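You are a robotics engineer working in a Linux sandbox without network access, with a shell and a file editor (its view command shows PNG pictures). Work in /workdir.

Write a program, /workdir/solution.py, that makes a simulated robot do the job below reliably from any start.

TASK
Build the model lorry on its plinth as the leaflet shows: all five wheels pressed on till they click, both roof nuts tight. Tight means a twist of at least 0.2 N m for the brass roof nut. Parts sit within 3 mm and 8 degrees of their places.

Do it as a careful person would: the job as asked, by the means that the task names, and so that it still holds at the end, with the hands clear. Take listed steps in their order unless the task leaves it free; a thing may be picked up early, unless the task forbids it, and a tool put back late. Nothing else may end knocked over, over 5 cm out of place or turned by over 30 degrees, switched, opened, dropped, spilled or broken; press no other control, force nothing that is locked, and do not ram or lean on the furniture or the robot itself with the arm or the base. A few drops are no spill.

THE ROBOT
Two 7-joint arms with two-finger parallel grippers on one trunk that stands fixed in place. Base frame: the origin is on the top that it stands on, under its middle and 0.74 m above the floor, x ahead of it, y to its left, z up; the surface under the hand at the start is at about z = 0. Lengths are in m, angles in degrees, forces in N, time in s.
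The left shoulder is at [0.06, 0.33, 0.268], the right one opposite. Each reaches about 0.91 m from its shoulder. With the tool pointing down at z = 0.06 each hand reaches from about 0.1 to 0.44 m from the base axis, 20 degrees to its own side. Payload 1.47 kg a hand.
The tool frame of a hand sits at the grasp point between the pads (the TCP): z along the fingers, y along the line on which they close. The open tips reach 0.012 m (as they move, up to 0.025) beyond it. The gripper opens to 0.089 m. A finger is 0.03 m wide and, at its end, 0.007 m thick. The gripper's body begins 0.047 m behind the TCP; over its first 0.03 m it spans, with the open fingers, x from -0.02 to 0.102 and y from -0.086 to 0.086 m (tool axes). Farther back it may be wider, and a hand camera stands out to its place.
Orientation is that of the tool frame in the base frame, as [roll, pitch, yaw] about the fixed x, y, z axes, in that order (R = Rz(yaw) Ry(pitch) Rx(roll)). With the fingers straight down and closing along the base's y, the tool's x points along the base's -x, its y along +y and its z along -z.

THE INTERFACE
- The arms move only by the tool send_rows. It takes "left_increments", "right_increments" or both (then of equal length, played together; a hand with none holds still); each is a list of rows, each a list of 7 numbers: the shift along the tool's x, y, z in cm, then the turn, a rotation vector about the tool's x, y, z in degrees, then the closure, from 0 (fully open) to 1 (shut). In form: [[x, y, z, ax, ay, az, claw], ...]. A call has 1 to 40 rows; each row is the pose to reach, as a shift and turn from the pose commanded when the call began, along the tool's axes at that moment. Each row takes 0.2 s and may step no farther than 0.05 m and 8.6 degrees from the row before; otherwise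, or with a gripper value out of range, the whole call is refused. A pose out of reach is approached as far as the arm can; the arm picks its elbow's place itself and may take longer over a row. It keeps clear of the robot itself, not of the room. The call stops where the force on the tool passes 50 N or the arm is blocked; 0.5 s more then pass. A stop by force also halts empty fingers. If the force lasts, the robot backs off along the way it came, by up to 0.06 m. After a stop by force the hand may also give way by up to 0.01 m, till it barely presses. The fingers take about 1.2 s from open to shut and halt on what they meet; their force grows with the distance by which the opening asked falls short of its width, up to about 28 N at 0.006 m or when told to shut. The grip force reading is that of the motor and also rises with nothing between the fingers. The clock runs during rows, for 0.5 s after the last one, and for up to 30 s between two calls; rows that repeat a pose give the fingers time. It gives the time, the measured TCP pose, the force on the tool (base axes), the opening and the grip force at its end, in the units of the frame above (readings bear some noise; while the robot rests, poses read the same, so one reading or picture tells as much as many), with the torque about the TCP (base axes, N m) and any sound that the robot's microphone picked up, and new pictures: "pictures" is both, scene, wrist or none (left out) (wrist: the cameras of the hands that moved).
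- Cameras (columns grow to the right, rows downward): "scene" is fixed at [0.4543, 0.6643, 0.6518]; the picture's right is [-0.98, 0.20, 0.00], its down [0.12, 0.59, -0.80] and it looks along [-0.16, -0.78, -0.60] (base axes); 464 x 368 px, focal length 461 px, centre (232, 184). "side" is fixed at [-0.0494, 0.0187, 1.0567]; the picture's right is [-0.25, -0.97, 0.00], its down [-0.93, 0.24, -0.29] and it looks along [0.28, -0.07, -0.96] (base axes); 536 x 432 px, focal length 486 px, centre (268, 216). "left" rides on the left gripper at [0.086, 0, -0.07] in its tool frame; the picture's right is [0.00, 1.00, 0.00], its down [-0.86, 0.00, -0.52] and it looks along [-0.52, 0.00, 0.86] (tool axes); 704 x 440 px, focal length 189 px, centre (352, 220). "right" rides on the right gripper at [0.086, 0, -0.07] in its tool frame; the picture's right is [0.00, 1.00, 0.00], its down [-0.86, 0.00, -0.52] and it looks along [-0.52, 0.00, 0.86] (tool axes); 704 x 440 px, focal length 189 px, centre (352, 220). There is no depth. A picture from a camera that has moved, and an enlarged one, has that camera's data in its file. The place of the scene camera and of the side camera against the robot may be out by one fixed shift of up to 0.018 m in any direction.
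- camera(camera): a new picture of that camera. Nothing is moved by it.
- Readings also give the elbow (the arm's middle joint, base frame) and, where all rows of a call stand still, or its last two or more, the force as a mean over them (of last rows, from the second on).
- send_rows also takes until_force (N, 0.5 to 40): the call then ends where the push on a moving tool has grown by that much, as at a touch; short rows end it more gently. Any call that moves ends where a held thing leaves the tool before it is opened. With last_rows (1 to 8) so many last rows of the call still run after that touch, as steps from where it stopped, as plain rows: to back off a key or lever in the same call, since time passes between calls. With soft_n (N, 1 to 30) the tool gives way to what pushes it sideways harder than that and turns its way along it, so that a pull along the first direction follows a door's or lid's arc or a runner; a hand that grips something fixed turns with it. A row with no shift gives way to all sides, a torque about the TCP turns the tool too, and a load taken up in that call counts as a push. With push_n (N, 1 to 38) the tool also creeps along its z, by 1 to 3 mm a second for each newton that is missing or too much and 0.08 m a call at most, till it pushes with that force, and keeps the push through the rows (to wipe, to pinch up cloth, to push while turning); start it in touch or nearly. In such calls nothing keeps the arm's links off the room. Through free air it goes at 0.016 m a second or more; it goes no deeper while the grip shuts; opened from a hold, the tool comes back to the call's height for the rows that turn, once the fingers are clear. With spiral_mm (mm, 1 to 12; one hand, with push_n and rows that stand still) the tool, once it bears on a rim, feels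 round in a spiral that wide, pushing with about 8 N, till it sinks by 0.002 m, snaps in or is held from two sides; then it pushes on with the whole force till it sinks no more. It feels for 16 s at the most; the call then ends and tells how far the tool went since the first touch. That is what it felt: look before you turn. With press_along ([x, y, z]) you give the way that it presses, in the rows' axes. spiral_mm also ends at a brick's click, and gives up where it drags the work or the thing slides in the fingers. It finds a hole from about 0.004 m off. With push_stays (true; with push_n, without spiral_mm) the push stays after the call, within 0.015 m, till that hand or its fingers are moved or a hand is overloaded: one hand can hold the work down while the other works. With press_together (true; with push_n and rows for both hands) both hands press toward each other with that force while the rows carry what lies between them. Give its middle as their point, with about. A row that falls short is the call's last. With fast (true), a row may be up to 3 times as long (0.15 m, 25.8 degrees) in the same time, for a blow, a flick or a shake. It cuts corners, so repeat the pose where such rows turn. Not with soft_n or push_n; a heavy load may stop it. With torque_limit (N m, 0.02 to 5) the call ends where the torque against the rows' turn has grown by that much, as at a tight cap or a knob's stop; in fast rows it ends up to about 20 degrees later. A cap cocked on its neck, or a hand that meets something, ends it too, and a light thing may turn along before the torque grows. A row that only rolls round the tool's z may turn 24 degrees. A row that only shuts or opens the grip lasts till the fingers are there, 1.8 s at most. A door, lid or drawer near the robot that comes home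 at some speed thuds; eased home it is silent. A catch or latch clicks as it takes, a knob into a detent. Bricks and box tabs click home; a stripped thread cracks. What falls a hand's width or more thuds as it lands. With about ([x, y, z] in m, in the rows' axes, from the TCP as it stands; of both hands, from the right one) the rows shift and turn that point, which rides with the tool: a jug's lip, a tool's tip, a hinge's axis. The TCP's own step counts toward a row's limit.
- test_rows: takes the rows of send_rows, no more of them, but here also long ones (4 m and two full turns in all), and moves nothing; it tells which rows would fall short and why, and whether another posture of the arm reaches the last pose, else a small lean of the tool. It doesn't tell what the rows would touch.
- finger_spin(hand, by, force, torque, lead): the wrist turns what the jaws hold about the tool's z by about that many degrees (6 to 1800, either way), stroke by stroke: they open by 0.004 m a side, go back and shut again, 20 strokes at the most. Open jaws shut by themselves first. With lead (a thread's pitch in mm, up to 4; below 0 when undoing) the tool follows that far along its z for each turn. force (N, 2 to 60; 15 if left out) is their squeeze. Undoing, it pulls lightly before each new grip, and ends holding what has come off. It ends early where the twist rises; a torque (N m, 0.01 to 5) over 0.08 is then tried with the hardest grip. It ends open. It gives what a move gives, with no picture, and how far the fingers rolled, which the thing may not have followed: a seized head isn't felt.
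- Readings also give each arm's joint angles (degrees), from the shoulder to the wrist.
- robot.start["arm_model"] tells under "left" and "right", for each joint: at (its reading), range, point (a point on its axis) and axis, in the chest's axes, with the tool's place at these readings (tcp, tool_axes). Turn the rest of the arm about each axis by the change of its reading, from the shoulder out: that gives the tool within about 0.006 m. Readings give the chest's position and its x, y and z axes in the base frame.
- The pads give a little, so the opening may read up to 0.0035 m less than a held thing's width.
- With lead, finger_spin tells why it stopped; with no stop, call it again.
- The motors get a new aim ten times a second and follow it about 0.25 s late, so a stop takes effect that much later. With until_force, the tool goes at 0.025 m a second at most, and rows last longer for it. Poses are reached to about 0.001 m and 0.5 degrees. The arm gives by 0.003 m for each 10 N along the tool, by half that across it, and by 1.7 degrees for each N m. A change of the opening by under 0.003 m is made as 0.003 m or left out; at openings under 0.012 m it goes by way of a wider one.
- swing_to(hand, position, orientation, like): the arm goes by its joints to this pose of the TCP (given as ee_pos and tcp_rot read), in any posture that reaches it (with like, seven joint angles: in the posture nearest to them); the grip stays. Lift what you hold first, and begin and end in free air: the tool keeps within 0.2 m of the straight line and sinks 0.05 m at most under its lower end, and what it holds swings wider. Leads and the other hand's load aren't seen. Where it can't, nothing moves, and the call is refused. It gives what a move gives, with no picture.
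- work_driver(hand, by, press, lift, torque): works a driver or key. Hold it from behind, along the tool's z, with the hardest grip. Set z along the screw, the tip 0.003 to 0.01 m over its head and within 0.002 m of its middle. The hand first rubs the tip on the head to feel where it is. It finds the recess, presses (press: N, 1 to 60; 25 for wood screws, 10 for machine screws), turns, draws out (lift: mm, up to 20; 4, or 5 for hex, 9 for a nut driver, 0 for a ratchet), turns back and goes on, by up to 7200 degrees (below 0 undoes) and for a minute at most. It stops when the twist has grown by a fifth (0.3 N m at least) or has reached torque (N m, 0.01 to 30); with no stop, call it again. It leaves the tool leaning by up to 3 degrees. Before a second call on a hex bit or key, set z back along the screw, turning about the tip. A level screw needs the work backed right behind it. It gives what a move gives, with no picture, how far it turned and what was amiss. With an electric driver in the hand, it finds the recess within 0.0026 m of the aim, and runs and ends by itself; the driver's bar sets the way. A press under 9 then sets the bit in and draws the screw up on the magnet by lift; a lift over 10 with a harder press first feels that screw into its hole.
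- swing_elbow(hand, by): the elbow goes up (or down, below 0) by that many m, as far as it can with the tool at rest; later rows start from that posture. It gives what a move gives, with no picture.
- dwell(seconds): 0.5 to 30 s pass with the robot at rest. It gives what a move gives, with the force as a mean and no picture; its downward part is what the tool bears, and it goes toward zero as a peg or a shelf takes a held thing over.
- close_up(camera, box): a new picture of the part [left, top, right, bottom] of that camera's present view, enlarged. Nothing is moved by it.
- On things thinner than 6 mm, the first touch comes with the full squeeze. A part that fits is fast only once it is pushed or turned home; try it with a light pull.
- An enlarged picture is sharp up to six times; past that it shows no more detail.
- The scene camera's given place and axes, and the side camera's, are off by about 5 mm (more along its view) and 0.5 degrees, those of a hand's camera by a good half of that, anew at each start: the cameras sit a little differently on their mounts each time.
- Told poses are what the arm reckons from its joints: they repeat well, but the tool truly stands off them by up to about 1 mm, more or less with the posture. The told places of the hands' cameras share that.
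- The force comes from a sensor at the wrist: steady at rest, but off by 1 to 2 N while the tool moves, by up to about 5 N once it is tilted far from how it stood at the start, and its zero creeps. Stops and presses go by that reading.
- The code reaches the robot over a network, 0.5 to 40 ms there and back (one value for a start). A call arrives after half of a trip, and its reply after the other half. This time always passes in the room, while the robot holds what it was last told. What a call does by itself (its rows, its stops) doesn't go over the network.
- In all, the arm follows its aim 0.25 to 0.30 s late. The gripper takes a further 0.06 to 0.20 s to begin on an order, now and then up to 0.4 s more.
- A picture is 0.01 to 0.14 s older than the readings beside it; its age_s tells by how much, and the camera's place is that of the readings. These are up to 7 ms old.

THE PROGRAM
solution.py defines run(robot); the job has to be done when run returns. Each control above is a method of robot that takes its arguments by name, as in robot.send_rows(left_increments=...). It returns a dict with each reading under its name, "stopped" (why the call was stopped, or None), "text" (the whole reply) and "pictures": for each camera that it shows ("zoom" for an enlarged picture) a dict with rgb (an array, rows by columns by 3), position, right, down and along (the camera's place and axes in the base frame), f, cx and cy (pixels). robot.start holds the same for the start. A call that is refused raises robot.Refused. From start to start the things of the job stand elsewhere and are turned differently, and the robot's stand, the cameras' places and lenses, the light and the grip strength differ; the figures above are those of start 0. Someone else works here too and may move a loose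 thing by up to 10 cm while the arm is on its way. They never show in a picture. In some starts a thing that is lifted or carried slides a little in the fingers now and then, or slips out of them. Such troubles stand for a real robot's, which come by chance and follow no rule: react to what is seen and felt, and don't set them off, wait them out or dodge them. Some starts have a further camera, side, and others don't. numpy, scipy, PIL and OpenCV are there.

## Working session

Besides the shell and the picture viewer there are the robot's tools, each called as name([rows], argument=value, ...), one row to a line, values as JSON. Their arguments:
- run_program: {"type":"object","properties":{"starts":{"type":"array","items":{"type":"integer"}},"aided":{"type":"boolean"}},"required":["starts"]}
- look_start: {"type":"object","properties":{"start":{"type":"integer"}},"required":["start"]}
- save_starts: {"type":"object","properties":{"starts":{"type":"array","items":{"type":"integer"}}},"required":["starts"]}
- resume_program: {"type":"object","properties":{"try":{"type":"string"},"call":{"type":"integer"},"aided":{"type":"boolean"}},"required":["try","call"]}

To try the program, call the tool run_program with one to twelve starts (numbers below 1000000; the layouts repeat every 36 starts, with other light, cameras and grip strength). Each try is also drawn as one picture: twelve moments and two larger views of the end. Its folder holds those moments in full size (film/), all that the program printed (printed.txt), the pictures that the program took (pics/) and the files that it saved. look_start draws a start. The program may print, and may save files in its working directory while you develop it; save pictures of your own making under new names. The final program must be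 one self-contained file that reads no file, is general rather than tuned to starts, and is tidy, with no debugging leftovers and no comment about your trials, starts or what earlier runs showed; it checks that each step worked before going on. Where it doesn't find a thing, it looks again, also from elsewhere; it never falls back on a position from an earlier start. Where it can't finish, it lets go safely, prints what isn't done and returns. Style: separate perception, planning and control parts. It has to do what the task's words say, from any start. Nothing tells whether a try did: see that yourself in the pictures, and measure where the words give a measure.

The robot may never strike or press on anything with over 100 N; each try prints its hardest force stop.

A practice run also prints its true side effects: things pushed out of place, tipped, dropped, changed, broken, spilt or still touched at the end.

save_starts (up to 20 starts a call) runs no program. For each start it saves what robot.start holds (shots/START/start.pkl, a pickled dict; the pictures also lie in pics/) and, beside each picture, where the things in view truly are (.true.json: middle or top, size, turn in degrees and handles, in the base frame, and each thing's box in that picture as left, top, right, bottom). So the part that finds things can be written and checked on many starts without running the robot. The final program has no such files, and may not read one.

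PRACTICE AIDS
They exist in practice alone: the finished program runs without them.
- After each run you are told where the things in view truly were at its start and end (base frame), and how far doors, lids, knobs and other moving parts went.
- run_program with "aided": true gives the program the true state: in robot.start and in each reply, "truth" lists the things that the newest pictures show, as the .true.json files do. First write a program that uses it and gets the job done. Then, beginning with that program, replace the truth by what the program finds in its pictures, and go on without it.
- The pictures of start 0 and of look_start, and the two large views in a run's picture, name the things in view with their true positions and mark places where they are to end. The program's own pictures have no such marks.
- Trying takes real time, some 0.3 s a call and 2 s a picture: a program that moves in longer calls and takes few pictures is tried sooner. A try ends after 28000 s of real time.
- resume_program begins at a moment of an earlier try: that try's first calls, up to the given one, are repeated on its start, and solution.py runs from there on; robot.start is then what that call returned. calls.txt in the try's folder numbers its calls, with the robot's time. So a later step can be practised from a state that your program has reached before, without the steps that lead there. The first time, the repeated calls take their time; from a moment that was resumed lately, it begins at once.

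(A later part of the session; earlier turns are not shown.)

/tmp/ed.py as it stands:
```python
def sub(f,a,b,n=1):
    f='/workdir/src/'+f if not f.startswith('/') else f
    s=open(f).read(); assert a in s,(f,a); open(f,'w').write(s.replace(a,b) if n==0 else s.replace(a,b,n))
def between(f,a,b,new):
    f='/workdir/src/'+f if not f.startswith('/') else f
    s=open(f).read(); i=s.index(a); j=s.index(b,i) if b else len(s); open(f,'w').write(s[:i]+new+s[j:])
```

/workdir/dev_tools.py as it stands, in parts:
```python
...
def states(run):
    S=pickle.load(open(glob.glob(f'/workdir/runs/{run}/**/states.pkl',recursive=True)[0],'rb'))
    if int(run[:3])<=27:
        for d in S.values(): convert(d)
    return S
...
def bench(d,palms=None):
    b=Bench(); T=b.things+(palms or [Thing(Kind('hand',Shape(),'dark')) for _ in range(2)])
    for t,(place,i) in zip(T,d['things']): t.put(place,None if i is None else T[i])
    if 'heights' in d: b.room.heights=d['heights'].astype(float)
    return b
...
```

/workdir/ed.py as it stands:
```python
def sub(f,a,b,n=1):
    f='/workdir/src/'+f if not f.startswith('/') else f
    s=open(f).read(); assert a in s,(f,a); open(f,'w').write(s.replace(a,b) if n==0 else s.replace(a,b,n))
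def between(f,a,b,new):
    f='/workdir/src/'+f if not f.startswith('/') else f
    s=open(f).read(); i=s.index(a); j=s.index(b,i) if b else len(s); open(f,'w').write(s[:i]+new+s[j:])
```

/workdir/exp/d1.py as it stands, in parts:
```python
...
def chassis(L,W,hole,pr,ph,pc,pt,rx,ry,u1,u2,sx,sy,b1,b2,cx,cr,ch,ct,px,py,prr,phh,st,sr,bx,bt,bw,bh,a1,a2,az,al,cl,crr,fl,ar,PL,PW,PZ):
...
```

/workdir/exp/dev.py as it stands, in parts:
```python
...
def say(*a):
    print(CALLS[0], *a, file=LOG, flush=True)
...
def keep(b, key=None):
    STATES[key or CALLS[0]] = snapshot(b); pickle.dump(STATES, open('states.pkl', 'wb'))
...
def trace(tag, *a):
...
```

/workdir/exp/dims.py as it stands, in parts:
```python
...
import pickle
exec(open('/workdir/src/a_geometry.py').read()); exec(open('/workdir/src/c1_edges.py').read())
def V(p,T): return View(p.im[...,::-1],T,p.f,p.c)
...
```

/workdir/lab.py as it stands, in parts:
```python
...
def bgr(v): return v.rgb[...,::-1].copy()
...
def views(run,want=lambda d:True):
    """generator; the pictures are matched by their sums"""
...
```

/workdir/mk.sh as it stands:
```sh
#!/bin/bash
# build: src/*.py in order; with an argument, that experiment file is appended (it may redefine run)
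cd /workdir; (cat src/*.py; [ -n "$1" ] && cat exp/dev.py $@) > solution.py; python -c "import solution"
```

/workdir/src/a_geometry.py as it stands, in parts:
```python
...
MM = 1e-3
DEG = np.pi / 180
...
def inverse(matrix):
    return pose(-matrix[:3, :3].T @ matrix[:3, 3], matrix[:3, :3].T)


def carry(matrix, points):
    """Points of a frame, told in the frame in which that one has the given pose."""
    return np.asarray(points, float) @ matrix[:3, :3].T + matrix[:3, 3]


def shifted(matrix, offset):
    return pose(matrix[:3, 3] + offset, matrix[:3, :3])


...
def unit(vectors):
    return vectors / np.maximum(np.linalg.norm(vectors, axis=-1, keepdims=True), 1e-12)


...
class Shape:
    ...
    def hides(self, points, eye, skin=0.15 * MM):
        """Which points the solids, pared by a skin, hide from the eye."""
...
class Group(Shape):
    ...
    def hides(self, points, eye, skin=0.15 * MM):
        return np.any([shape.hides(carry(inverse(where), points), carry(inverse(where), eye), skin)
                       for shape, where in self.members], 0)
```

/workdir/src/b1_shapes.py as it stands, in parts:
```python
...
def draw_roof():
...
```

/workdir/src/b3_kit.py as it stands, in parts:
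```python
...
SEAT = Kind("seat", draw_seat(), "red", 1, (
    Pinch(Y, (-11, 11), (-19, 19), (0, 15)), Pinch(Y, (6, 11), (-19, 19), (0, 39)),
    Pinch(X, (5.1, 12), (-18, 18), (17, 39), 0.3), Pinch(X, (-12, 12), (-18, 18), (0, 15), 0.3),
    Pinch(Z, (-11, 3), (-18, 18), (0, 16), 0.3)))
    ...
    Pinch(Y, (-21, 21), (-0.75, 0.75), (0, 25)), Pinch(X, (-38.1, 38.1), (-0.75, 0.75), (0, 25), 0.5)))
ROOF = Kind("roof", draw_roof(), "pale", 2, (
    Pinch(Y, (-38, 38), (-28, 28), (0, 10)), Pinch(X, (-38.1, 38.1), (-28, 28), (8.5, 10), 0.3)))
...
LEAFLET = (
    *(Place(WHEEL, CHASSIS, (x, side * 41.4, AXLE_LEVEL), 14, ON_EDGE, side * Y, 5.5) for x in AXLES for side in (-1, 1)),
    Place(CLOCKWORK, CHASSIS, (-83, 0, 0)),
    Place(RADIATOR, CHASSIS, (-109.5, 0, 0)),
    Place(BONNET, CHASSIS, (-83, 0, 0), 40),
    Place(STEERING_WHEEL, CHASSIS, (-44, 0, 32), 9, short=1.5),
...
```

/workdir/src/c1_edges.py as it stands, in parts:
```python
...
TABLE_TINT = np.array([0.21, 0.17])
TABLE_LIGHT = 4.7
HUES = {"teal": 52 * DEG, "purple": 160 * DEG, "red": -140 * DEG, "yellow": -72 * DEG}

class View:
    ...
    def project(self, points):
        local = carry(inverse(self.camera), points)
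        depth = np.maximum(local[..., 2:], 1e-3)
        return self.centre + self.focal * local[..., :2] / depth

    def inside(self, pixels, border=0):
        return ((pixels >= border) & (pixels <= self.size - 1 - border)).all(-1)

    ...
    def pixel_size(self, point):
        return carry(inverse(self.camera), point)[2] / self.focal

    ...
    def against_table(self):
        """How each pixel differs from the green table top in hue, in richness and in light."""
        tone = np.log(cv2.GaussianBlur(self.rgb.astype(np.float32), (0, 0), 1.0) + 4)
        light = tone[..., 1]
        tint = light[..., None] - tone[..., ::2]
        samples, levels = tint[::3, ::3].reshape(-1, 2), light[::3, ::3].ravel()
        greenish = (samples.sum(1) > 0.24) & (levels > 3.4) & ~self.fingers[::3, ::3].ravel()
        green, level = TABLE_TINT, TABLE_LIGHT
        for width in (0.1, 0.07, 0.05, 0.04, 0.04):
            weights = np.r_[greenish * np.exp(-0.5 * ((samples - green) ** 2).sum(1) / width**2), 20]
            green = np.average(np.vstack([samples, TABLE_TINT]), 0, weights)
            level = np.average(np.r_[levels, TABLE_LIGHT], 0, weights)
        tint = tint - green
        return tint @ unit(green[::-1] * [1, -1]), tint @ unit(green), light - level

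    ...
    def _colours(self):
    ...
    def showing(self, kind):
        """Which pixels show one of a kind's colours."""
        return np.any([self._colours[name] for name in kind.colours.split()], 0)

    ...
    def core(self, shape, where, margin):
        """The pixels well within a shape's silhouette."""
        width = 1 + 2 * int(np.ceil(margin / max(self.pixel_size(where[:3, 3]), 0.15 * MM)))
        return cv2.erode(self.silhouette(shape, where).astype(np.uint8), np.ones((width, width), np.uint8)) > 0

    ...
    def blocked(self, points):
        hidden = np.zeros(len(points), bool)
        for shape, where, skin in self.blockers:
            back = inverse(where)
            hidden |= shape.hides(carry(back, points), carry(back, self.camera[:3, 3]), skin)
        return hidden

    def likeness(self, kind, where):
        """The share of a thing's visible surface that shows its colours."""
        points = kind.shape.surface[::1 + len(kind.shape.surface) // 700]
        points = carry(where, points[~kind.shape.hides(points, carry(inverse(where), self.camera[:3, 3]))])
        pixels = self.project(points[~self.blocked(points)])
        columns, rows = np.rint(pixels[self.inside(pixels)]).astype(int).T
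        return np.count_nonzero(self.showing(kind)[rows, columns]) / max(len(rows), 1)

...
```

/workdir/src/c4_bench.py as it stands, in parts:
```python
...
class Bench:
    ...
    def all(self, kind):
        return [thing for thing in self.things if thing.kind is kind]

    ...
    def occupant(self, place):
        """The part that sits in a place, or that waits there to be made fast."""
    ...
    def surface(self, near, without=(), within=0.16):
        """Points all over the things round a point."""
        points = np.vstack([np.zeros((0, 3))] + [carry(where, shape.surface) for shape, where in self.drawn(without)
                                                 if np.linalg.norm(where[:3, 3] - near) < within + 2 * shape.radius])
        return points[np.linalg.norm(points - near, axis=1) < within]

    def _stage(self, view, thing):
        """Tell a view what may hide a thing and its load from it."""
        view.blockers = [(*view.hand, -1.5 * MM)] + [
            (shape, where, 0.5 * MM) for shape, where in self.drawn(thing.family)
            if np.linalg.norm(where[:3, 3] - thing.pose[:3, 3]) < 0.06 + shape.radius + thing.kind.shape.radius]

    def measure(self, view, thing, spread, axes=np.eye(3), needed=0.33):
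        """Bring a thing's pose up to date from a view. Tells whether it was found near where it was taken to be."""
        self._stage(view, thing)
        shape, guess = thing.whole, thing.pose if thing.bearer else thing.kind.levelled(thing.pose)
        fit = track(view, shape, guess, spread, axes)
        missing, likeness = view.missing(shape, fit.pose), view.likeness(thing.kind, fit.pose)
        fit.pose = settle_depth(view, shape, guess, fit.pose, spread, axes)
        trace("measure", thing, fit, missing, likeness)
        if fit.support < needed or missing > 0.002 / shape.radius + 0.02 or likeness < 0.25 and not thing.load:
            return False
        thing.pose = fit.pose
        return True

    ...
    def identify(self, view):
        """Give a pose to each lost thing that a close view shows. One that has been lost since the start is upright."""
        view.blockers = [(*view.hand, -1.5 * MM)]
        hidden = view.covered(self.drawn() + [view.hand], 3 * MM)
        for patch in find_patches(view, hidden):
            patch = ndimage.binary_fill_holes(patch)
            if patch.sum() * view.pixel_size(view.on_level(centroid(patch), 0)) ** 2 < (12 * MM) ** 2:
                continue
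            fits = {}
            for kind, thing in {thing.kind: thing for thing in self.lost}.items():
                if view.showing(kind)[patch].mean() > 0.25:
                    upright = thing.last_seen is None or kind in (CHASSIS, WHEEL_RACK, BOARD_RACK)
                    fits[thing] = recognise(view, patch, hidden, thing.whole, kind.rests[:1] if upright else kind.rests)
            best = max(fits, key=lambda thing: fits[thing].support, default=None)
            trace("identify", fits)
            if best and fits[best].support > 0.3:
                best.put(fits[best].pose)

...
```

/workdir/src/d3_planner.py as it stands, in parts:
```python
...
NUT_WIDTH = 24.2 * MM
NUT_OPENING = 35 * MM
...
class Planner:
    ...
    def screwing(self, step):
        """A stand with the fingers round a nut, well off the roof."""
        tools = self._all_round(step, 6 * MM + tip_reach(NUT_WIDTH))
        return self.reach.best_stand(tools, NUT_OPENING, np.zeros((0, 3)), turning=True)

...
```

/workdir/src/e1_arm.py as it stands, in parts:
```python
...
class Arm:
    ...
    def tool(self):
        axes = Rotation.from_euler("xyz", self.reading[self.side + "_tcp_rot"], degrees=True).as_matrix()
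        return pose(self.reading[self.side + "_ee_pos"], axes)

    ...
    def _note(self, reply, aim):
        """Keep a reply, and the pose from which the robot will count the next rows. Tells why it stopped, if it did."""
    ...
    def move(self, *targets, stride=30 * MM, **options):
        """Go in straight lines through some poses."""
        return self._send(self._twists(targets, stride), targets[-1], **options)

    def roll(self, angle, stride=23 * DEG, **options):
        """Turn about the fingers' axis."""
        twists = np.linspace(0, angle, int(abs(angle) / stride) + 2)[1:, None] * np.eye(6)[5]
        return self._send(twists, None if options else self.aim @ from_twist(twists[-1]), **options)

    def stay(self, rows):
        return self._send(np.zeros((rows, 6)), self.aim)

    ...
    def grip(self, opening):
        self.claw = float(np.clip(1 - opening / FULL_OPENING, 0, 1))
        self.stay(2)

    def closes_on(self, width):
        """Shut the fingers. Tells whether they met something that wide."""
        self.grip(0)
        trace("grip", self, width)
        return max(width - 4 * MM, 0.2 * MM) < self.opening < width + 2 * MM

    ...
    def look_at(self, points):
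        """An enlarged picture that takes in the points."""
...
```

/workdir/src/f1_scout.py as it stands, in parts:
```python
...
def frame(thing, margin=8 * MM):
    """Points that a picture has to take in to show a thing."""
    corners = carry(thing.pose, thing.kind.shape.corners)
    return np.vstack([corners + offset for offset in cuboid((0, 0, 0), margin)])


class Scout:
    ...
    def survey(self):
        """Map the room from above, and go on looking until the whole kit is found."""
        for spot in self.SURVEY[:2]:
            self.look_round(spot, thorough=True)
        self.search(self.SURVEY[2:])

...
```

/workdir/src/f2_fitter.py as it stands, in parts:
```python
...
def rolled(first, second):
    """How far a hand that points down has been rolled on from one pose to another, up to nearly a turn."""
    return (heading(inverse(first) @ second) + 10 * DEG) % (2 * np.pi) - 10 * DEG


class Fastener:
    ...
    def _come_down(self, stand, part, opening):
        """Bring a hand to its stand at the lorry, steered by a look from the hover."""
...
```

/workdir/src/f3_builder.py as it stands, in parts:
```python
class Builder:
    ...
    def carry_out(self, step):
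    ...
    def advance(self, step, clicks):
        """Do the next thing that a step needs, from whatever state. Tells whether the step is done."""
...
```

View /workdir/start0/pics/000_side.png

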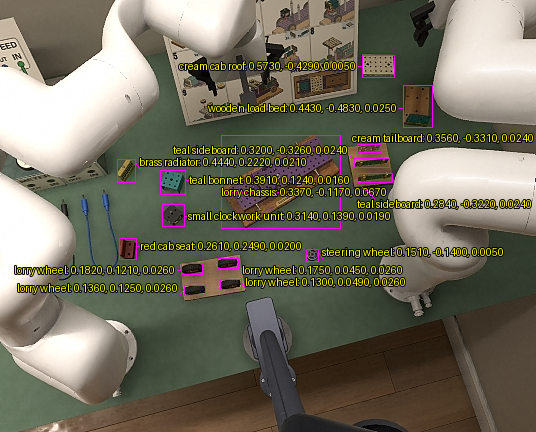

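```bash
cd /workdir && cat > exp/col.py <<'EOF'
"""colour classes of each kind in survey views"""
from lab import *
import dev_tools as D, collections
R=collections.defaultdict(list)
for run in sys.argv[1:]:
    S=D.states(run); b=D.bench(S['end'] if run<'03' else S[min(k for k in S if k!='end')]); seen=collections.Counter()
    for v in views(run,lambda d:d['call']<36):
        for t in b.placed:
            c=t.middle
            if seen[t]>=2 or not v.inside(v.project(c),60) or v.pixel_size(c)>.6*MM: continue
            b._stage(v,t); k=t.kind
            P=k.shape.surface[::1+len(k.shape.surface)//700]; P=carry(t.pose,P[~k.shape.hides(P,carry(inverse(t.pose),v.camera[:3,3]))]); p=v.project(P[~v.blocked(P)]); p=np.rint(p[v.inside(p)]).astype(int)
            if len(p)<30: continue
            seen[t]+=1
            h,r,l=[x[p[:,1],p[:,0]] for x in v.against_table]; r=r+np.linalg.norm(TABLE_TINT)
            R[k.name].append([m[p[:,1],p[:,0]].mean() for m in v._colours.values()]+[v.showing(k)[p[:,1],p[:,0]].mean(),np.median(h),np.median(r),np.median(l)])
print('teal purple red yellow dark pale | like | hue rich light')
for k,a in R.items():
    a=np.array(a); print('%-15s'%k,len(a),(100*np.median(a,0)[:6]).round().astype(int),'like',(100*np.sort(a[:,6])[[0,1,2,len(a)//2]]).round(),'min',a.min(0)[7:].round(2),'max',a.max(0)[7:].round(2))
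EOF
OMP_NUM_THREADS=1 timeout 560 python -m exp.col 026_start{1,2,3,4,6,9,10,14,15,16,24,27} 030_start{0,12,17,21}
```

```text
teal purple red yellow dark pale | like | hue rich light
seat            20 [ 0  0 76  5  3  0] like [ 1.  1. 55. 77.] min [-0.8  -0.64 -1.44] max [-0.25 -0.08 -0.74]
nut             30 [ 0  0  0 92  0  0] like [61. 65. 68. 92.] min [-0.65  0.1  -0.33] max [-0.33  0.5   0.16]
clockwork unit  19 [ 0  0  0  4 47  7] like [25. 25. 28. 47.] min [-0.1   0.09 -0.81] max [-0.    0.26 -0.47]
radiator        22 [ 0  0  0 72  4  6] like [33. 59. 71. 79.] min [-0.56  0.04 -0.57] max [-0.17  0.53  0.41]
roof            18 [ 0  0  0 66  5 39] like [21. 24. 24. 39.] min [-0.2   0.06 -0.12] max [-0.1   0.2   0.54]
wheel rack      19 [ 0  0  0 81 22  0] like [33. 75. 75. 81.] min [-0.47 -0.06 -0.42] max [-0.21  0.24  0.02]
bonnet          18 [82  0  0  0  0  0] like [24. 32. 34. 82.] min [ 0.01  0.25 -0.61] max [ 0.53  0.82 -0.03]
wheel           76 [ 0  0  0 78 35  0] like [24. 24. 24. 36.] min [-0.91 -0.04 -1.54] max [-0.01  0.45 -0.52]
load bed        15 [14  0  0 79  0  0] like [74. 82. 84. 93.] min [-0.57 -0.1  -0.25] max [-0.37  0.23  0.04]
board rack      16 [ 0  0  0 81  0  0] like [69. 71. 71. 81.] min [-0.49 -0.   -1.04] max [-0.25  0.3   0.12]
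sideboard       30 [ 0  0  0 83  0  0] like [40. 41. 47. 84.] min [-0.53  0.04 -0.52] max [ 0.01  0.33 -0.03]
tailboard       17 [ 0  0  0 97  0  0] like [93. 93. 95. 98.] min [-0.58 -0.01 -0.23] max [-0.26  0.23  0.22]
chassis         3 [ 0 43 12 34  5  3] like [76. 79. 83. 79.] min [-0.14 -0.2  -0.34] max [-0.03 -0.01 -0.11]
steering wheel  17 [ 0  0  0  2 74  0] like [41. 50. 51. 74.] min [-0.21 -0.03 -1.2 ] max [-0.01  0.21 -0.32]
```

```bash
cd /workdir && cat > exp/t.py <<'EOF'
from lab import *
import dev_tools as D, collections
out=[]
for run in sys.argv[1:]:
    S=D.states(run); b=D.bench(S['end'] if run<'03' else S[min(k for k in S if k!='end')]); n=0
    for v in views(run,lambda d:d['call']<36):
        t=b.all(SEAT)[0]; c=t.middle
        if n or not v.inside(v.project(c),60) or v.pixel_size(c)>.6*MM: continue
        n+=1; b._stage(v,t); p=v.project(c).astype(int); core=v.core(t.kind.shape,t.pose,2*MM)
        h,r,l=[np.median(x[core]) for x in v.against_table]; r+=np.linalg.norm(TABLE_TINT)
        print(run,'%.2f'%v.likeness(SEAT,t.pose),'%.2f %.2f %.2f angle %.0f'%(h,r,l,np.arctan2(h,r)/DEG), np.median(v.rgb[core],0))
        s=int(.035/v.pixel_size(c)); im=cv2.getRectSubPix(bgr(v),(2*s,2*s),tuple(map(float,p))); out.append(cv2.resize(im,(160,160)))
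cv2.imwrite('v/m.png',np.vstack([np.hstack((out+[0*out[0]]*16)[i:i+8]) for i in (0,8)]))
EOF
OMP_NUM_THREADS=1 timeout 560 python -m exp.t 026_start{1,2,3,4,6,9,10,14,15,16,24,27} 030_start{0,12,17,21}
```

```text
026_start1 0.55 -0.48 -0.31 -0.53 angle -123 [115.  65.  58.]
026_start2 0.80 -0.51 -0.63 -0.94 angle -141 [97. 49. 42.]
026_start4 0.74 -0.36 -0.52 -0.56 angle -145 [150.  81.  78.]
026_start6 0.77 -0.66 -0.50 -1.36 angle -127 [66. 28. 21.]
026_start9 0.76 -0.66 -0.57 -0.89 angle -131 [100.  43.  38.]
026_start10 0.78 -0.57 -0.46 -1.20 angle -129 [53. 26. 21.]
026_start14 0.79 -0.40 -0.68 -1.00 angle -149 [109.  50.  47.]
026_start15 0.63 -0.62 -0.39 -0.74 angle -122 [125.  52.  48.]
026_start16 0.75 -0.64 -0.45 -1.37 angle -125 [76. 33. 26.]
026_start27 0.75 -0.33 -0.43 -0.39 angle -143 [143.  85.  82.]
030_start0 0.01 -0.89 -0.19 -1.42 angle -102 [54. 21. 15.]
030_start12 0.61 -0.55 -0.34 -0.96 angle -121 [112.  41.  32.]
030_start21 0.77 -0.25 -0.65 -0.59 angle -159 [106.  53.  55.]
```

View /workdir/v/m.png

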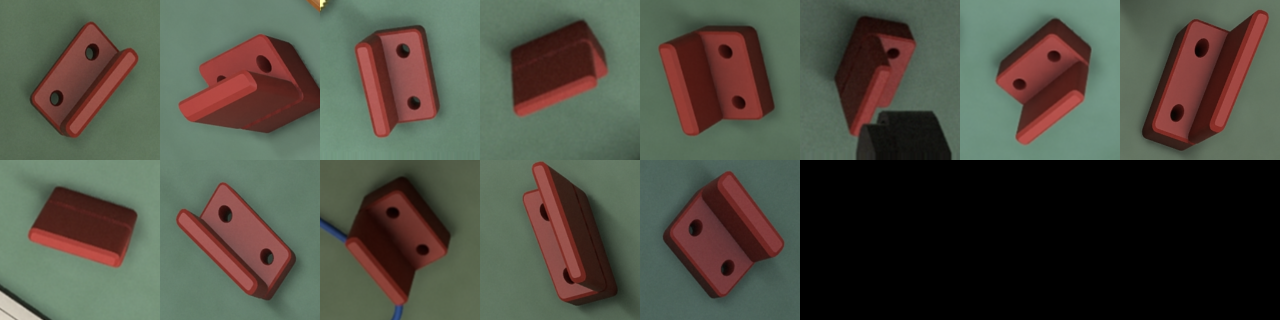

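```bash
cd /workdir && python - <<'EOF'
from ed import *
sub('c1_edges.py','return tint @ unit(green[::-1] * [1, -1]), tint @ unit(green), light - level','return tint @ unit(TABLE_TINT[::-1] * [1, -1]), tint @ unit(TABLE_TINT), light - level')
sub('b3_kit.py','draw_roof(), "pale", 2','draw_roof(), "pale yellow", 2')
EOF
./mk.sh && OMP_NUM_THREADS=1 timeout 560 python -m exp.t 026_start{1,2,3,4,6,9,10,14,15,16,24,27} 030_start{0,12,17,21} | cut -c1-50; OMP_NUM_THREADS=1 timeout 560 python -m exp.col 026_start{1,2,3,4,6,9,10,14,15,16,24,27} 030_start{0,12,17,21}
```

```text
026_start1 0.64 -0.38 -0.38 -0.53 angle -135 [115.
026_start2 0.80 -0.61 -0.56 -0.94 angle -133 [97. 
026_start4 0.69 -0.46 -0.46 -0.56 angle -135 [150.
026_start6 0.77 -0.67 -0.49 -1.36 angle -126 [66. 
026_start9 0.76 -0.62 -0.59 -0.89 angle -133 [100.
026_start10 0.78 -0.58 -0.45 -1.20 angle -128 [53.
026_start14 0.76 -0.61 -0.57 -1.00 angle -133 [109
026_start15 0.75 -0.51 -0.47 -0.74 angle -133 [125
026_start16 0.75 -0.63 -0.46 -1.37 angle -126 [76.
026_start27 0.72 -0.39 -0.39 -0.39 angle -135 [143
030_start0 0.71 -0.66 -0.48 -1.42 angle -126 [54. 
030_start12 0.76 -0.50 -0.38 -0.96 angle -128 [112
030_start21 0.75 -0.54 -0.52 -0.59 angle -134 [106
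teal purple red yellow dark pale | like | hue rich light
seat            20 [ 0  0 76  4  3  0] like [64. 67. 69. 76.] min [-0.64 -0.56 -1.44] max [-0.39 -0.21 -0.74]
nut             30 [ 0  0  0 93  0  0] like [79. 84. 85. 93.] min [-0.65  0.26 -0.33] max [-0.33  0.35  0.16]
clockwork unit  19 [ 0  0  0  4 43  7] like [26. 27. 29. 43.] min [-0.06  0.09 -0.81] max [-0.02  0.26 -0.47]
radiator        22 [ 0  0  0 75  4  5] like [72. 72. 74. 82.] min [-0.56  0.12 -0.57] max [-0.2   0.4   0.41]
roof            18 [ 0  0  0 65  7 39] like [63. 63. 65. 69.] min [-0.16  0.06 -0.12] max [-0.12  0.15  0.54]
wheel rack      19 [ 0  0  0 80 22  0] like [75. 76. 76. 80.] min [-0.44  0.02 -0.42] max [-0.29  0.06  0.02]
bonnet          18 [81  0  0  0  0  0] like [22. 32. 33. 84.] min [ 0.01  0.29 -0.61] max [ 0.47  0.7  -0.03]
wheel           76 [ 0  0  0 78 35  0] like [26. 26. 26. 35.] min [-0.91 -0.   -1.54] max [-0.04  0.25 -0.52]
load bed        15 [14  0  0 79  0  0] like [82. 84. 88. 94.] min [-0.54  0.04 -0.25] max [-0.38  0.1   0.04]
board rack      16 [ 0  0  0 81  0  0] like [68. 72. 73. 81.] min [-0.53  0.05 -1.04] max [-0.3   0.24  0.12]
sideboard       30 [ 0  0  0 88  0  0] like [41. 52. 59. 89.] min [-0.53  0.08 -0.52] max [ 0.02  0.35 -0.03]
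tailboard       17 [ 0  0  0 97  0  1] like [93. 93. 95. 98.] min [-0.58  0.05 -0.23] max [-0.29  0.16  0.22]
chassis         3 [ 0 45 11 34  6  3] like [79. 80. 83. 80.] min [-0.12 -0.22 -0.34] max [-0.   -0.04 -0.11]
steering wheel  17 [ 0  0  0  2 74  0] like [46. 51. 51. 74.] min [-0.13 -0.03 -1.2 ] max [-0.    0.21 -0.32]
```

```bash
cd /workdir && python - <<'EOF'
from ed import *
sub('c1_edges.py','HUES = {"teal": 52 * DEG, "purple": 160 * DEG, "red": -140 * DEG, "yellow": -72 * DEG}','HUES = {"teal": 50 * DEG, "purple": 160 * DEG, "red": -134 * DEG, "yellow": -70 * DEG}')
sub('c1_edges.py','''"""The share of a thing's visible surface that shows its colours."""''','''"""The share of a thing's visible surface that shows its colours; a half if none of it is visible."""''')
sub('c1_edges.py','return np.count_nonzero(self.showing(kind)[rows, columns]) / max(len(rows), 1)','return (np.count_nonzero(self.showing(kind)[rows, columns]) + 3) / (len(rows) + 6)')
sub('c4_bench.py','likeness < 0.25 and','likeness < 0.15 and')
sub('c4_bench.py','view.showing(kind)[patch].mean() > 0.25','view.showing(kind)[patch].mean() > 0.15')
EOF
./mk.sh; grep -rn -B3 "left the tool" runs/*/log.txt | cut -c1-230; cat brief.py; python brief.py 030 -c 1 | cut -c1-200 | head -90
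```

```text
runs/023_start0/log.txt-19-258   grip 25.2 (26.0) 27.5
runs/023_start0/log.txt-20-260 HOLDING
runs/023_start0/log.txt-21-260 [ -45.29  -16.94   68.9   118.75 -163.    -68.4    96.31] [ 36.86 -34.93   0.   144.49  -0.    70.45 -63.15]
runs/023_start0/log.txt:22:261    ! swing_to stopped (right hand): the held thing left the tool; the commanded pose is now the measured one thud
runs/023_start0/log.txt:23:261 out ok stopped (right hand): the held thing left the tool; the commanded pose is now the measured one [ -18.  -36.   51.  138. -150.  -69.  -59.] 379.2
--
runs/030_start0/log.txt-212-490     measure wheel support 0.10 missing 0.214 [-0.3  0.1 -0.5 -0.  -0.2  0.1] 
runs/030_start0/log.txt-213-490     measure wheel support 0.18 missing 0.012 [ 1.3 -0.1 10.6  0.9 10.2 -0.2] err [ 4.3 -0.  -5.7]
runs/030_start0/log.txt-214-490     measure wheel rack support 0.80 missing 0.000 [-0.5 -0.1 -0.1  0.1  0.  -0. ] 
runs/030_start0/log.txt:215:491    ! swing_to stopped (left hand): the held thing left the tool; the commanded pose is now the measured one thud, thud
--
runs/030_start17/log.txt-156-296     measure bonnet support 0.72 missing 0.000 [-0.2 -0.2 -0.2 -0.1  0.1  0.1] err [ 0.1 -0.1 -0.7]
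runs/030_start17/log.txt-157-299     grip 40.0 (40.0) 27.0
runs/030_start17/log.txt-158-300   put right lean 0 [ 47  -1   0 121   0  60 140] cost 0.21 ret 0.00 sweep 0
runs/030_start17/log.txt:159:301    ! send_rows stopped in row 5 (right hand): the held thing left the tool; the commanded pose is now the measured one None
"""brief.py NNN [start] [-c n]: per start the steps' times and each setback with n lines before it"""
import sys,glob,re
a=sys.argv[1:]; n=int(a[a.index('-c')+1]) if '-c' in a else 0; m=int(a[a.index('-m')+1]) if '-m' in a else 5
pat=a[0]+'_start'+(a[1] if len(a)>1 and a[1].isdigit() else '*')
for f in sorted(glob.glob(f'/workdir/runs/{pat}/log.txt'),key=lambda f:int(re.search(r'start(\d+)',f)[1])):
    L=open(f).read().splitlines(); print('==',f.split('/')[-2],L[-1][:80]); step='-'; k=0
    for i,l in enumerate(L):
        if ' STEP ' in l: step=' '.join(l.split()[2:4]); k=0
        if re.search('SETBACK|Error|REFUSED|thud|crack',l):
            k+=1
            if k<=m:
                for x in L[max(0,i-n):i]: print('      ',x[:150])
                print(f'  [{step}]',l[:150])
== 030_start0 491 END real 1208 fitted 2
       142     measure wheel support 0.34 missing 0.000 [ 0.   0.3  1.6  1.  -3.2 -0.4] err [-0.2 -0.2  2.5]
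  [2 wheel] 142 SETBACK the wheel is not where it was
       261     measure chassis support 0.74 missing 0.000 [ 0.6  0.4  0.6 -0.1 -0.2 -0. ] err [ 0.   0.2 -0.2]
  [2 wheel] 262 SETBACK the left hand did not arrive: None
       297     measure wheel support 0.47 missing 0.031 [-2.4 -0.7  0.   0.1 -0.4  4.1] err [-1.9 -0.9  0.8]
  [2 wheel] 300    REFUSED swing_to [ 70. -28.   0. 122.   0.  86.  90.] it found no way there; nothing moved
       300   refused
  [2 wheel] 300    REFUSED swing_to [ 70. -28.   0. 122.   0.  86.  90.] it found no way there; nothing moved
       300   refused
  [2 wheel] 300    REFUSED swing_to [ 70. -28.   0. 122.   0.  86.  90.] it found no way there; nothing moved
== 030_start12 1141 END real 2430 fitted 13
       934   plan steering wheel [645. 268.   4.] to TABLE [200.  50.   0.] w 26.0 tip [  0. -10.  10.] total 3.78 left lean 30 [ 45  10 -40 123  27  22 -30]
  [7 steering] 937 SETBACK no way for the left arm
       937   plan steering wheel [645. 268.   4.] to TABLE [200.  50.   0.] w 26.0 tip [  0. -11.  13.] total 3.77 left lean 45 [  5   6   0 126 -72  15  86]
  [7 steering] 937 SETBACK no way for the left arm
       937   plan steering wheel [645. 268.   4.] to TABLE [200.  50.   0.] w 26.0 tip [  0. -11.  13.] total 4.15 left lean 45 [ 50  10 -40 123 -60  26  92]
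  [7 steering] 937 SETBACK no way for the left arm
       937   plan steering wheel [645. 268.   4.] to TABLE [200.  50.   0.] w 26.0 tip [  0. -11.  13.] total 4.11 right lean 45 [ 50  57   0  50 -39  41  58
  [7 steering] 937 SETBACK no way for the right arm
       1138 STEP 13 roof clock 1425.1 real 2351
  [13 roof] 1138 SETBACK no roof can be brought to its place
       1138 SETBACK no roof can be brought to its place
  [13 roof] 1138 SETBACK no roof can be brought to its place
       1138 SETBACK no roof can be brought to its place
  [13 roof] 1138 SETBACK no roof can be brought to its place
       1138 SETBACK no roof can be brought to its place
  [13 roof] 1138 SETBACK no roof can be brought to its place
       1138 SETBACK no roof can be brought to its place
  [13 roof] 1138 SETBACK no roof can be brought to its place
== 030_start17 733 END real 1833 fitted 16
       301    ! send_rows stopped in row 5 (right hand): the held thing left the tool; the commanded pose is now the measured one None
  [6 bonnet] 301 SETBACK the bonnet slipped from the right hand
       601     measure chassis support 0.74 missing 0.000 [-0.1  0.1  0.  -0.1 -0.  -0. ] err [-0.   0.7 -0.9]
  [14 nut] 602 SETBACK the right hand did not arrive: None
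       674     measure chassis support 0.00 missing 0.000 [ 0.  0. -0.  0.  0. -0.] err [-0.3  0.6 -0.8]
  [15 nut] 674 SETBACK the chassis is not where it was
== 030_start21 1529 END real 2966 fitted 3
       173     measure wheel support 0.38 missing 0.000 [0.3 1.  0.7 0.  2.6 0.7] err [-1.  -0.5  1. ]
  [3 wheel] 173 SETBACK the wheel is not where it was
       272     measure wheel support 0.34 missing 0.000 [ 3.4 -0.8 -0.  -0.  -0.  -1.9] err [ 2.1 -2.4  0.2]
  [3 wheel] 278 SETBACK no wheel can be brought to its place
       379     measure wheel support 0.33 missing 0.000 [-3.6  0.6  0.  -0.  -0.2  2.9] err [-5.  -1.   0.9]
  [3 wheel] 384 SETBACK no wheel can be brought to its place
       482     measure wheel support 0.32 missing 0.000 [-4.4  0.4  0.  -0.  -0.2  2.3] err [-5.8 -1.2  0.9]
  [3 wheel] 487 SETBACK no wheel can be brought to its place
       585     measure wheel support 0.32 missing 0.000 [ 4.1  0.3 -0.1 -0.   0.  -2. ] err [ 2.6 -1.3  0.8]
  [3 wheel] 590 SETBACK no wheel can be brought to its place
```

```bash
cd /workdir && cat > exp/n1.py <<'EOF'
def main(b):
    b.scout.survey()
    b.site = b.bench.chassis.pose
    b.carry_out(LEAFLET[13])
    step = LEAFLET[14]
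    while not b.bench.occupant(step): b.advance(step, 0)
    trace("step", b, step)
    nut = b.bench.occupant(step); F = b.fastener
    stand, planned = b.planner.screwing(step), b.bench.chassis.pose
    arm = F._come_down(stand, nut, NUT_OPENING)
    def tell(tag): say(tag, 'roll %.1f z %.2f w %.2f' % (rolled(start, arm.tool) / DEG, arm.tool[2, 3] / MM, arm.opening / MM), arm.force, 'T %.3f' % arm.reading[arm.side + '_ft_torque'][2], 'g', arm.reading[arm.side + '_gripper_force'], arm.reading['stopped'])
    for k in range(9):
        start = arm.aim
        arm.closes_on(NUT_WIDTH); tell('grip')
        stopped = arm.roll(stand.sweep, 23 * DEG, push_n=4, torque_limit=0.12); tell('rolled')
        arm.grip(NUT_OPENING); tell('open')
        arm.aim = arm.tool
        arm.roll(-rolled(start, arm.aim)); tell('back')
        arm.move(start); tell('home')
        arm.look_at(frame(nut, 20 * MM))
        if stopped: break
    keep(b)
    say('FINAL')
    start = arm.aim
    arm.closes_on(NUT_WIDTH); tell('grip')
    arm.move(shifted(arm.aim, -3 * MM * Z), stride=MM); tell('down')
    for k in range(30):
        arm.roll(3 * DEG); tell('step')
        if k % 6 == 0: arm.look_at(frame(nut, 20 * MM))
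        if abs(arm.reading[arm.side + '_ft_torque'][2]) > 0.42: break
    for k in range(16):
        arm.roll(-3 * DEG); tell('undo')
    arm.grip(NUT_OPENING)
EOF
./mk.sh exp/n1.py
```

```text
(no output)
```

run_program(starts=[17], aided=true)

```text
start 17: the program ran to its end; ended at 230 s after 190 calls; force stops 0; side effects: none; picture: runs/031_start17/film.png
truly, at the start (base frame, m): lorry chassis middle [0.385, -0.077, 0.067], turned -94.0 degrees; small clockwork unit middle [0.214, -0.066, 0.019], turned 54.0 degrees; teal bonnet middle [0.496, -0.012, 0.016], turned -105.0 degrees; brass radiator middle [0.079, 0.057, 0.021], turned -73.0 degrees; red cab seat middle [0.279, 0.028, 0.02], turned 17.0 degrees; cream cab roof middle [0.456, 0.12, 0.005], turned 105.0 degrees; wooden load bed middle [0.101, -0.111, 0.025], turned 96.0 degrees; teal sideboard middle [0.259, -0.317, 0.024], turned -86.0 degrees; teal sideboard middle [0.295, -0.315, 0.024], turned -86.0 degrees; cream tailboard middle [0.331, -0.312, 0.024], turned -86.0 degrees; lorry wheel middle [0.253, 0.268, 0.026], turned -99.0 degrees; lorry wheel middle [0.241, 0.193, 0.026], turned -99.0 degrees; lorry wheel middle [0.298, 0.262, 0.026], turned -99.0 degrees; lorry wheel middle [0.287, 0.186, 0.026], turned -99.0 degrees; steering wheel middle [0.492, -0.165, 0.005], turned -88.0 degrees; brass roof nut middle [0.651, -0.32, 0.007], turned -89.0 degrees
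truly, at the end (base frame, m): lorry chassis middle [0.385, -0.078, 0.067], turned -94.0 degrees; small clockwork unit middle [0.214, -0.066, 0.019], turned 54.0 degrees; teal bonnet middle [0.496, -0.012, 0.016], turned -105.0 degrees; brass radiator middle [0.079, 0.057, 0.021], turned -73.0 degrees; red cab seat middle [0.279, 0.028, 0.02], turned 17.0 degrees; cream cab roof middle [0.387, -0.051, 0.119], turned 176.0 degrees; wooden load bed middle [0.101, -0.111, 0.025], turned 96.0 degrees; teal sideboard middle [0.259, -0.317, 0.024], turned -86.0 degrees; teal sideboard middle [0.295, -0.315, 0.024], turned -86.0 degrees; cream tailboard middle [0.331, -0.312, 0.024], turned -86.0 degrees; lorry wheel middle [0.253, 0.268, 0.026], turned -99.0 degrees; lorry wheel middle [0.241, 0.193, 0.026], turned -99.0 degrees; lorry wheel middle [0.298, 0.262, 0.026], turned -99.0 degrees; lorry wheel middle [0.287, 0.186, 0.026], turned -99.0 degrees; steering wheel middle [0.492, -0.165, 0.005], turned -88.0 degrees; brass roof nut middle [0.651, -0.32, 0.007], turned -89.0 degrees
```

```bash
cd /workdir && grep -v "measure\|identify" runs/031_start17/log.txt | cut -c1-150 | tail -118
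```

```text
4 mount [-0.1  1.2  4.4  0.  -0.1  0.1] 0.94
27 mount [-3.4 -2.2  2.1 -0.  -0.2 -0. ] 0.95
33   plan roof [455. 121.   5.] to chassis w 56.0 tip [0. 0. 3.] total 0.59 right lean 0 [ 49  26   0  85   0  69 -56] cost 0.44 ret 0.00 sweep 0
43     grip 55.9 (56.0) 27.3
44   put right lean 0 [  41   -6    0  127    0   59 -136] cost 0.03 ret 0.00 sweep 0
51     out 18.3 aside 0.3 turn 0.4 F [ 0.   0.2 -0.5] 
53     out -0.2 aside 0.4 turn 0.4 F [-0.4 -0.2  0.4] touch
56   released out -0.1 aside 0.4 turn 0.4
56   plan nut [ 578. -336.    6.] to chassis w 24.2 tip [0. 0. 5.] total 0.44 right lean 0 [ -1  10   0 108   0  62  74] cost 0.16 ret 0.00 sweep 0
67     grip 24.4 (24.2) 27.8
68   put right lean 0 [  43  -10    0  131    0   59 -133] cost 0.07 ret 0.00 sweep 300
78     out 5.6 aside 0.7 turn 0.1 F [ 0.1 -0.2  0.3] touch
79     out 4.4 aside 1.1 turn 0.5 F [-2.   1.2  4.1] 
80   pull 2.2 160.39999999999998
81   pull 0.30000000000000004 160.39999999999998
82   pull -1.5 160.39999999999998
83   pull -3.5 160.6
86   released out 4.1 aside 1.4 turn 1.9
86 STEP 14 nut clock 106.6 real 253
86   put right lean 0 [  43  -10    0  131    0   59 -137] cost 0.10 ret 0.00 sweep 300
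95     grip 24.4 (24.2) 28.0
95 grip roll 0.2 z 155.70 w 24.40 [-0.6  2.   0. ] T -0.010 g 28.0 None
96 rolled roll 300.1 z 154.20 w 24.40 [-0.7  2.8  2.4] T -0.010 g 28.1 None
97 open roll 300.1 z 153.60 w 35.20 [-0.1  0.1 -0.1] T 0.010 g 0.0 None
98 back roll -0.1 z 152.90 w 35.20 [-0.2  0.1 -0.1] T 0.000 g 0.1 None
99 home roll -0.1 z 154.10 w 35.20 [-0.1  0.2  0.1] T 0.000 g 0.0 None
101     grip 24.4 (24.2) 27.7
101 grip roll -0.1 z 154.00 w 24.40 [-0.1  0.6  0.3] T -0.020 g 27.7 None
102 rolled roll 300.1 z 152.90 w 23.90 [-1.1  0.5  3.5] T 0.010 g 28.4 None
103 open roll 300.1 z 150.70 w 35.20 [-0.1  0.   0.1] T 0.010 g 0.1 None
104 back roll -0.3 z 150.40 w 35.20 [-0.2  0.1  0.2] T 0.010 g 0.1 None
105 home roll -0.2 z 154.90 w 35.20 [ 0.1  0.2 -0.2] T 0.000 g 0.0 None
107     grip 24.4 (24.2) 27.9
107 grip roll -0.2 z 154.90 w 24.40 [-0.4  2.5 -0.2] T -0.010 g 27.9 None
108 rolled roll 299.8 z 154.20 w 23.90 [-4.5  1.3  5.1] T 0.030 g 27.9 None
109 open roll 300.0 z 154.20 w 35.20 [-0.1  0.1 -0.1] T 0.000 g 0.0 None
110 back roll -0.2 z 152.10 w 35.70 [-0.2 -0.3 -0.2] T 0.000 g 0.1 None
111 home roll -0.1 z 152.90 w 35.20 [-0.1 -0.2  0. ] T 0.000 g 0.0 None
113     grip 23.9 (24.2) 27.9
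113 grip roll -0.2 z 153.30 w 23.90 [-0.6  2.2 -0.1] T 0.020 g 27.9 None
114 rolled roll 299.4 z 152.30 w 23.90 [-2.8  4.   1.5] T 0.030 g 28.1 None
115 open roll 299.5 z 152.30 w 35.20 [-0.1  0.  -0.2] T 0.010 g 0.1 None
116 back roll -0.0 z 150.40 w 35.20 [ 0.  -0.1 -0.1] T 0.000 g 0.1 None
117 home roll 0.3 z 153.60 w 35.20 [ 0.3  0.  -0.3] T 0.000 g 0.1 None
119     grip 23.9 (24.2) 28.1
119 grip roll 0.3 z 153.90 w 23.90 [-0.4  2.6  0. ] T -0.010 g 28.1 None
120 rolled roll 300.4 z 152.80 w 23.90 [-2.3  2.8  4.8] T 0.020 g 27.2 None
121 open roll 300.5 z 152.80 w 35.70 [ 0.1  0.1 -0.3] T 0.000 g 0.1 None
122 back roll -0.3 z 149.90 w 35.70 [-0.1  0.1 -0.4] T 0.000 g 0.0 None
123 home roll -0.1 z 152.30 w 35.70 [ 0.   0.1 -0.2] T 0.000 g 0.2 None
125     grip 23.9 (24.2) 28.1
125 grip roll -0.0 z 151.90 w 23.90 [-0.3 -2.6  0.8] T -0.020 g 28.1 None
126 rolled roll 299.5 z 150.90 w 23.90 [-2.2 -4.4  5. ] T 0.010 g 27.6 None
127 open roll 299.5 z 150.90 w 35.20 [-0.2  0.2 -0.3] T 0.010 g 0.2 None
128 back roll 0.1 z 148.60 w 35.20 [-0.2  0.5 -0.1] T 0.000 g 0.1 None
129 home roll 0.3 z 152.90 w 35.20 [ 0.   0.3 -0.2] T 0.000 g 0.1 None
131     grip 23.9 (24.2) 28.5
131 grip roll 0.4 z 153.30 w 23.90 [-0.5 -4.3  1.4] T 0.000 g 28.5 None
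133 open roll 74.1 z 153.10 w 35.70 [ 0.   0.1 -0.2] T 0.000 g 0.0 None
134 back roll -0.0 z 153.00 w 35.70 [ 0.2  0.  -0.2] T 0.000 g 0.0 None
135 home roll -0.2 z 155.20 w 35.70 [ 0.   0.  -0.4] T 0.010 g 0.1 None
136 FINAL
137     grip 24.8 (24.2) 28.1
137 grip roll -0.2 z 155.20 w 24.80 [-0.1 -0.6 -0.1] T 0.020 g 28.1 None
138 down roll -0.2 z 155.20 w 24.80 [-2.7 -2.4  6.3] T 0.000 g 28.7 None
139 step roll 2.8 z 155.10 w 24.80 [-1.8 -2.9  5.9] T 0.100 g 27.6 None
141 step roll 5.8 z 154.90 w 24.80 [ 0.1 -2.2  5. ] T 0.080 g 28.2 None
142 step roll 8.9 z 154.70 w 24.40 [ 0.  -1.9  5.4] T 0.010 g 27.9 None
143 step roll 11.6 z 154.30 w 24.40 [ 0.1 -1.5  5.2] T 0.080 g 28.0 None
144 step roll 14.8 z 154.20 w 23.90 [ 0.3 -0.9  3.7] T 0.140 g 27.6 None
145 step roll 17.5 z 154.10 w 23.90 [ 0.5 -0.6  3.6] T 0.160 g 27.4 None
146 step roll 20.7 z 154.10 w 24.40 [-0.6 -2.6  4.6] T 0.100 g 27.7 None
148 step roll 23.4 z 154.10 w 24.40 [ 0.7 -0.7  3.2] T 0.200 g 28.3 None
149 step roll 26.6 z 154.00 w 24.40 [ 0.5 -3.5  4.3] T 0.270 g 28.4 None
150 step roll 29.6 z 153.90 w 24.40 [ 1.2 -3.1  4. ] T 0.280 g 28.0 None
151 step roll 32.5 z 153.80 w 24.80 [-1.6 -4.   4.9] T 0.200 g 28.2 None
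152 step roll 35.4 z 153.70 w 24.80 [-1.8 -4.   5.3] T 0.220 g 27.9 None
153 step roll 38.5 z 153.50 w 24.80 [-1.4 -4.1  4.9] T 0.190 g 27.7 None
155 step roll 41.7 z 153.20 w 24.80 [-1.6 -3.9  5. ] T 0.160 g 27.8 None
156 step roll 44.6 z 153.10 w 24.80 [-1.5 -2.9  3.1] T 0.130 g 27.9 None
157 step roll 47.6 z 153.00 w 24.80 [-0.6 -0.6  2.3] T 0.080 g 27.8 None
158 step roll 50.6 z 152.90 w 24.80 [-0.4 -0.5  2.3] T 0.070 g 28.3 None
159 step roll 53.7 z 152.80 w 24.40 [-1.7 -2.2  3.2] T 0.080 g 28.1 None
160 step roll 56.5 z 152.70 w 23.90 [-0.9 -0.9  2.5] T 0.190 g 27.7 None
162 step roll 59.3 z 152.60 w 24.40 [-1.  -0.9  2.6] T 0.250 g 27.6 None
163 step roll 62.5 z 152.50 w 24.80 [-0.3 -0.1  2.1] T 0.260 g 27.8 None
164 step roll 65.5 z 152.30 w 24.80 [-1.  -1.1  3.4] T 0.220 g 27.9 None
165 step roll 68.5 z 152.30 w 24.80 [-0.2 -0.2  0.6] T 0.200 g 28.1 None
166 step roll 71.3 z 152.30 w 24.80 [-2.4 -1.7  1.5] T 0.180 g 27.6 None
167 step roll 74.5 z 152.30 w 24.80 [-3.  -1.7  1.2] T 0.080 g 27.7 None
169 step roll 77.7 z 152.20 w 24.80 [-2.8 -1.3  1. ] T 0.130 g 28.0 None
170 step roll 80.6 z 152.10 w 24.80 [-3.1 -1.5  1. ] T 0.090 g 27.6 None
171 step roll 83.6 z 152.10 w 24.40 [-1.   0.1  0.2] T 0.020 g 28.3 None
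172 step roll 86.4 z 152.10 w 24.40 [-3.1 -1.5  0.8] T 0.140 g 27.7 None
173 step roll 89.6 z 152.10 w 24.40 [-2.9 -0.7  1. ] T 0.150 g 27.7 None
174 undo roll 87.5 z 152.10 w 23.90 [-0.6  0.2 -0.1] T -0.170 g 28.3 None
175 undo roll 84.4 z 152.20 w 24.40 [-2.8  0.2  0.7] T -0.200 g 27.8 None
176 undo roll 81.1 z 152.20 w 24.40 [-3.  -0.8  1.2] T -0.230 g 28.5 None
177 undo roll 78.2 z 152.20 w 24.40 [-2.9 -0.8  1. ] T -0.180 g 27.6 None
178 undo roll 75.0 z 152.20 w 24.40 [-1.2 -0.3  0. ] T -0.110 g 28.0 None
179 undo roll 72.0 z 152.20 w 24.40 [-0.5  0.3 -0.1] T -0.140 g 28.3 None
180 undo roll 69.2 z 152.20 w 24.40 [-2.9 -0.4  0.8] T -0.090 g 27.8 None
181 undo roll 66.2 z 152.20 w 24.40 [-0.9  0.5 -0.2] T -0.050 g 27.8 None
182 undo roll 63.2 z 152.30 w 24.40 [-2.8 -0.3  0.8] T -0.060 g 27.6 None
183 undo roll 60.2 z 152.30 w 24.40 [-3.1 -0.1  0.9] T -0.040 g 28.1 None
184 undo roll 56.9 z 152.20 w 24.40 [-1.5  0.2  0. ] T -0.020 g 28.0 None
185 undo roll 54.1 z 152.30 w 24.40 [-3.  -0.5  0.7] T -0.040 g 27.8 None
186 undo roll 50.9 z 152.30 w 24.40 [-3.2 -0.8  0.8] T -0.030 g 27.8 None
187 undo roll 47.7 z 152.40 w 24.40 [-2.8 -0.9  1. ] T -0.020 g 27.8 None
188 undo roll 44.9 z 152.20 w 24.40 [-1.3 -0.1 -0.3] T 0.000 g 28.0 None
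189 undo roll 42.1 z 152.30 w 24.40 [-3.1 -0.9  0.9] T -0.020 g 28.1 None
190 END real 534 fitted 1
```

```bash
cd /workdir
cat > exp/n2.py <<'EOF'
RESUME=('031_start17',136)
def main(b):
    step = LEAFLET[14]; nut = b.bench.occupant(step); arm = b.arms[0]
    arm.stay(2); arm.aim = arm.tool; start = arm.aim
    def tell(tag): say(tag, 'roll %.1f z %.2f w %.2f' % (rolled(start, arm.tool) / DEG, arm.tool[2, 3] / MM, arm.opening / MM), arm.force, 'T %.3f' % arm.reading[arm.side + '_ft_torque'][2], str(arm.reading['stopped'])[:90])
    def home():
        arm.grip(NUT_OPENING); arm.roll(-rolled(start, arm.aim)); arm.move(start)
    def breakaway():
        arm.grip(NUT_OPENING); arm.roll(60 * DEG); arm.grip(0); T = []
        for k in range(12):
            arm.roll(-3 * DEG); T.append(arm.reading[arm.side + '_ft_torque'][2])
        say('BREAKAWAY', np.array(T)); arm.roll(-20 * DEG); home()
    for limit in (0.22, 0.26, 0.3, 0.35):
        arm.grip(0); arm.roll(100 * DEG, 3 * DEG, torque_limit=limit); tell('slow %.2f' % limit); home()
    breakaway()
    for limit in (0.26, 0.35, 0.45):
        arm.grip(0); arm.roll(200 * DEG, 23 * DEG, torque_limit=limit); tell('fast %.2f' % limit); home()
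    breakaway()
    r = arm.robot.finger_spin(hand=arm.side, by=200, force=60, torque=0.3); arm._note(r, None); tell('spin'); say(r['text'][:500].replace('\n', ' | ')); home()
    breakaway()
    arm.grip(0); arm.roll(115 * DEG, 3 * DEG, torque_limit=0.25); tell('one .25'); home()
    breakaway()
EOF
./mk.sh exp/n2.py; grep -h "grip .*(.*) 2" runs/030_start{0,12,21}/log.txt | awk '{print $5}' | head -40 | tr '\n' ' '
```

```text
28.1 27.2 27.6 27.4 26.9 26.9 27.1 26.9 27.9 27.1 27.5 27.5 28.3 27.6 27.4 27.9 24.1 23.5 27.4 27.5 26.8 26.7 
```

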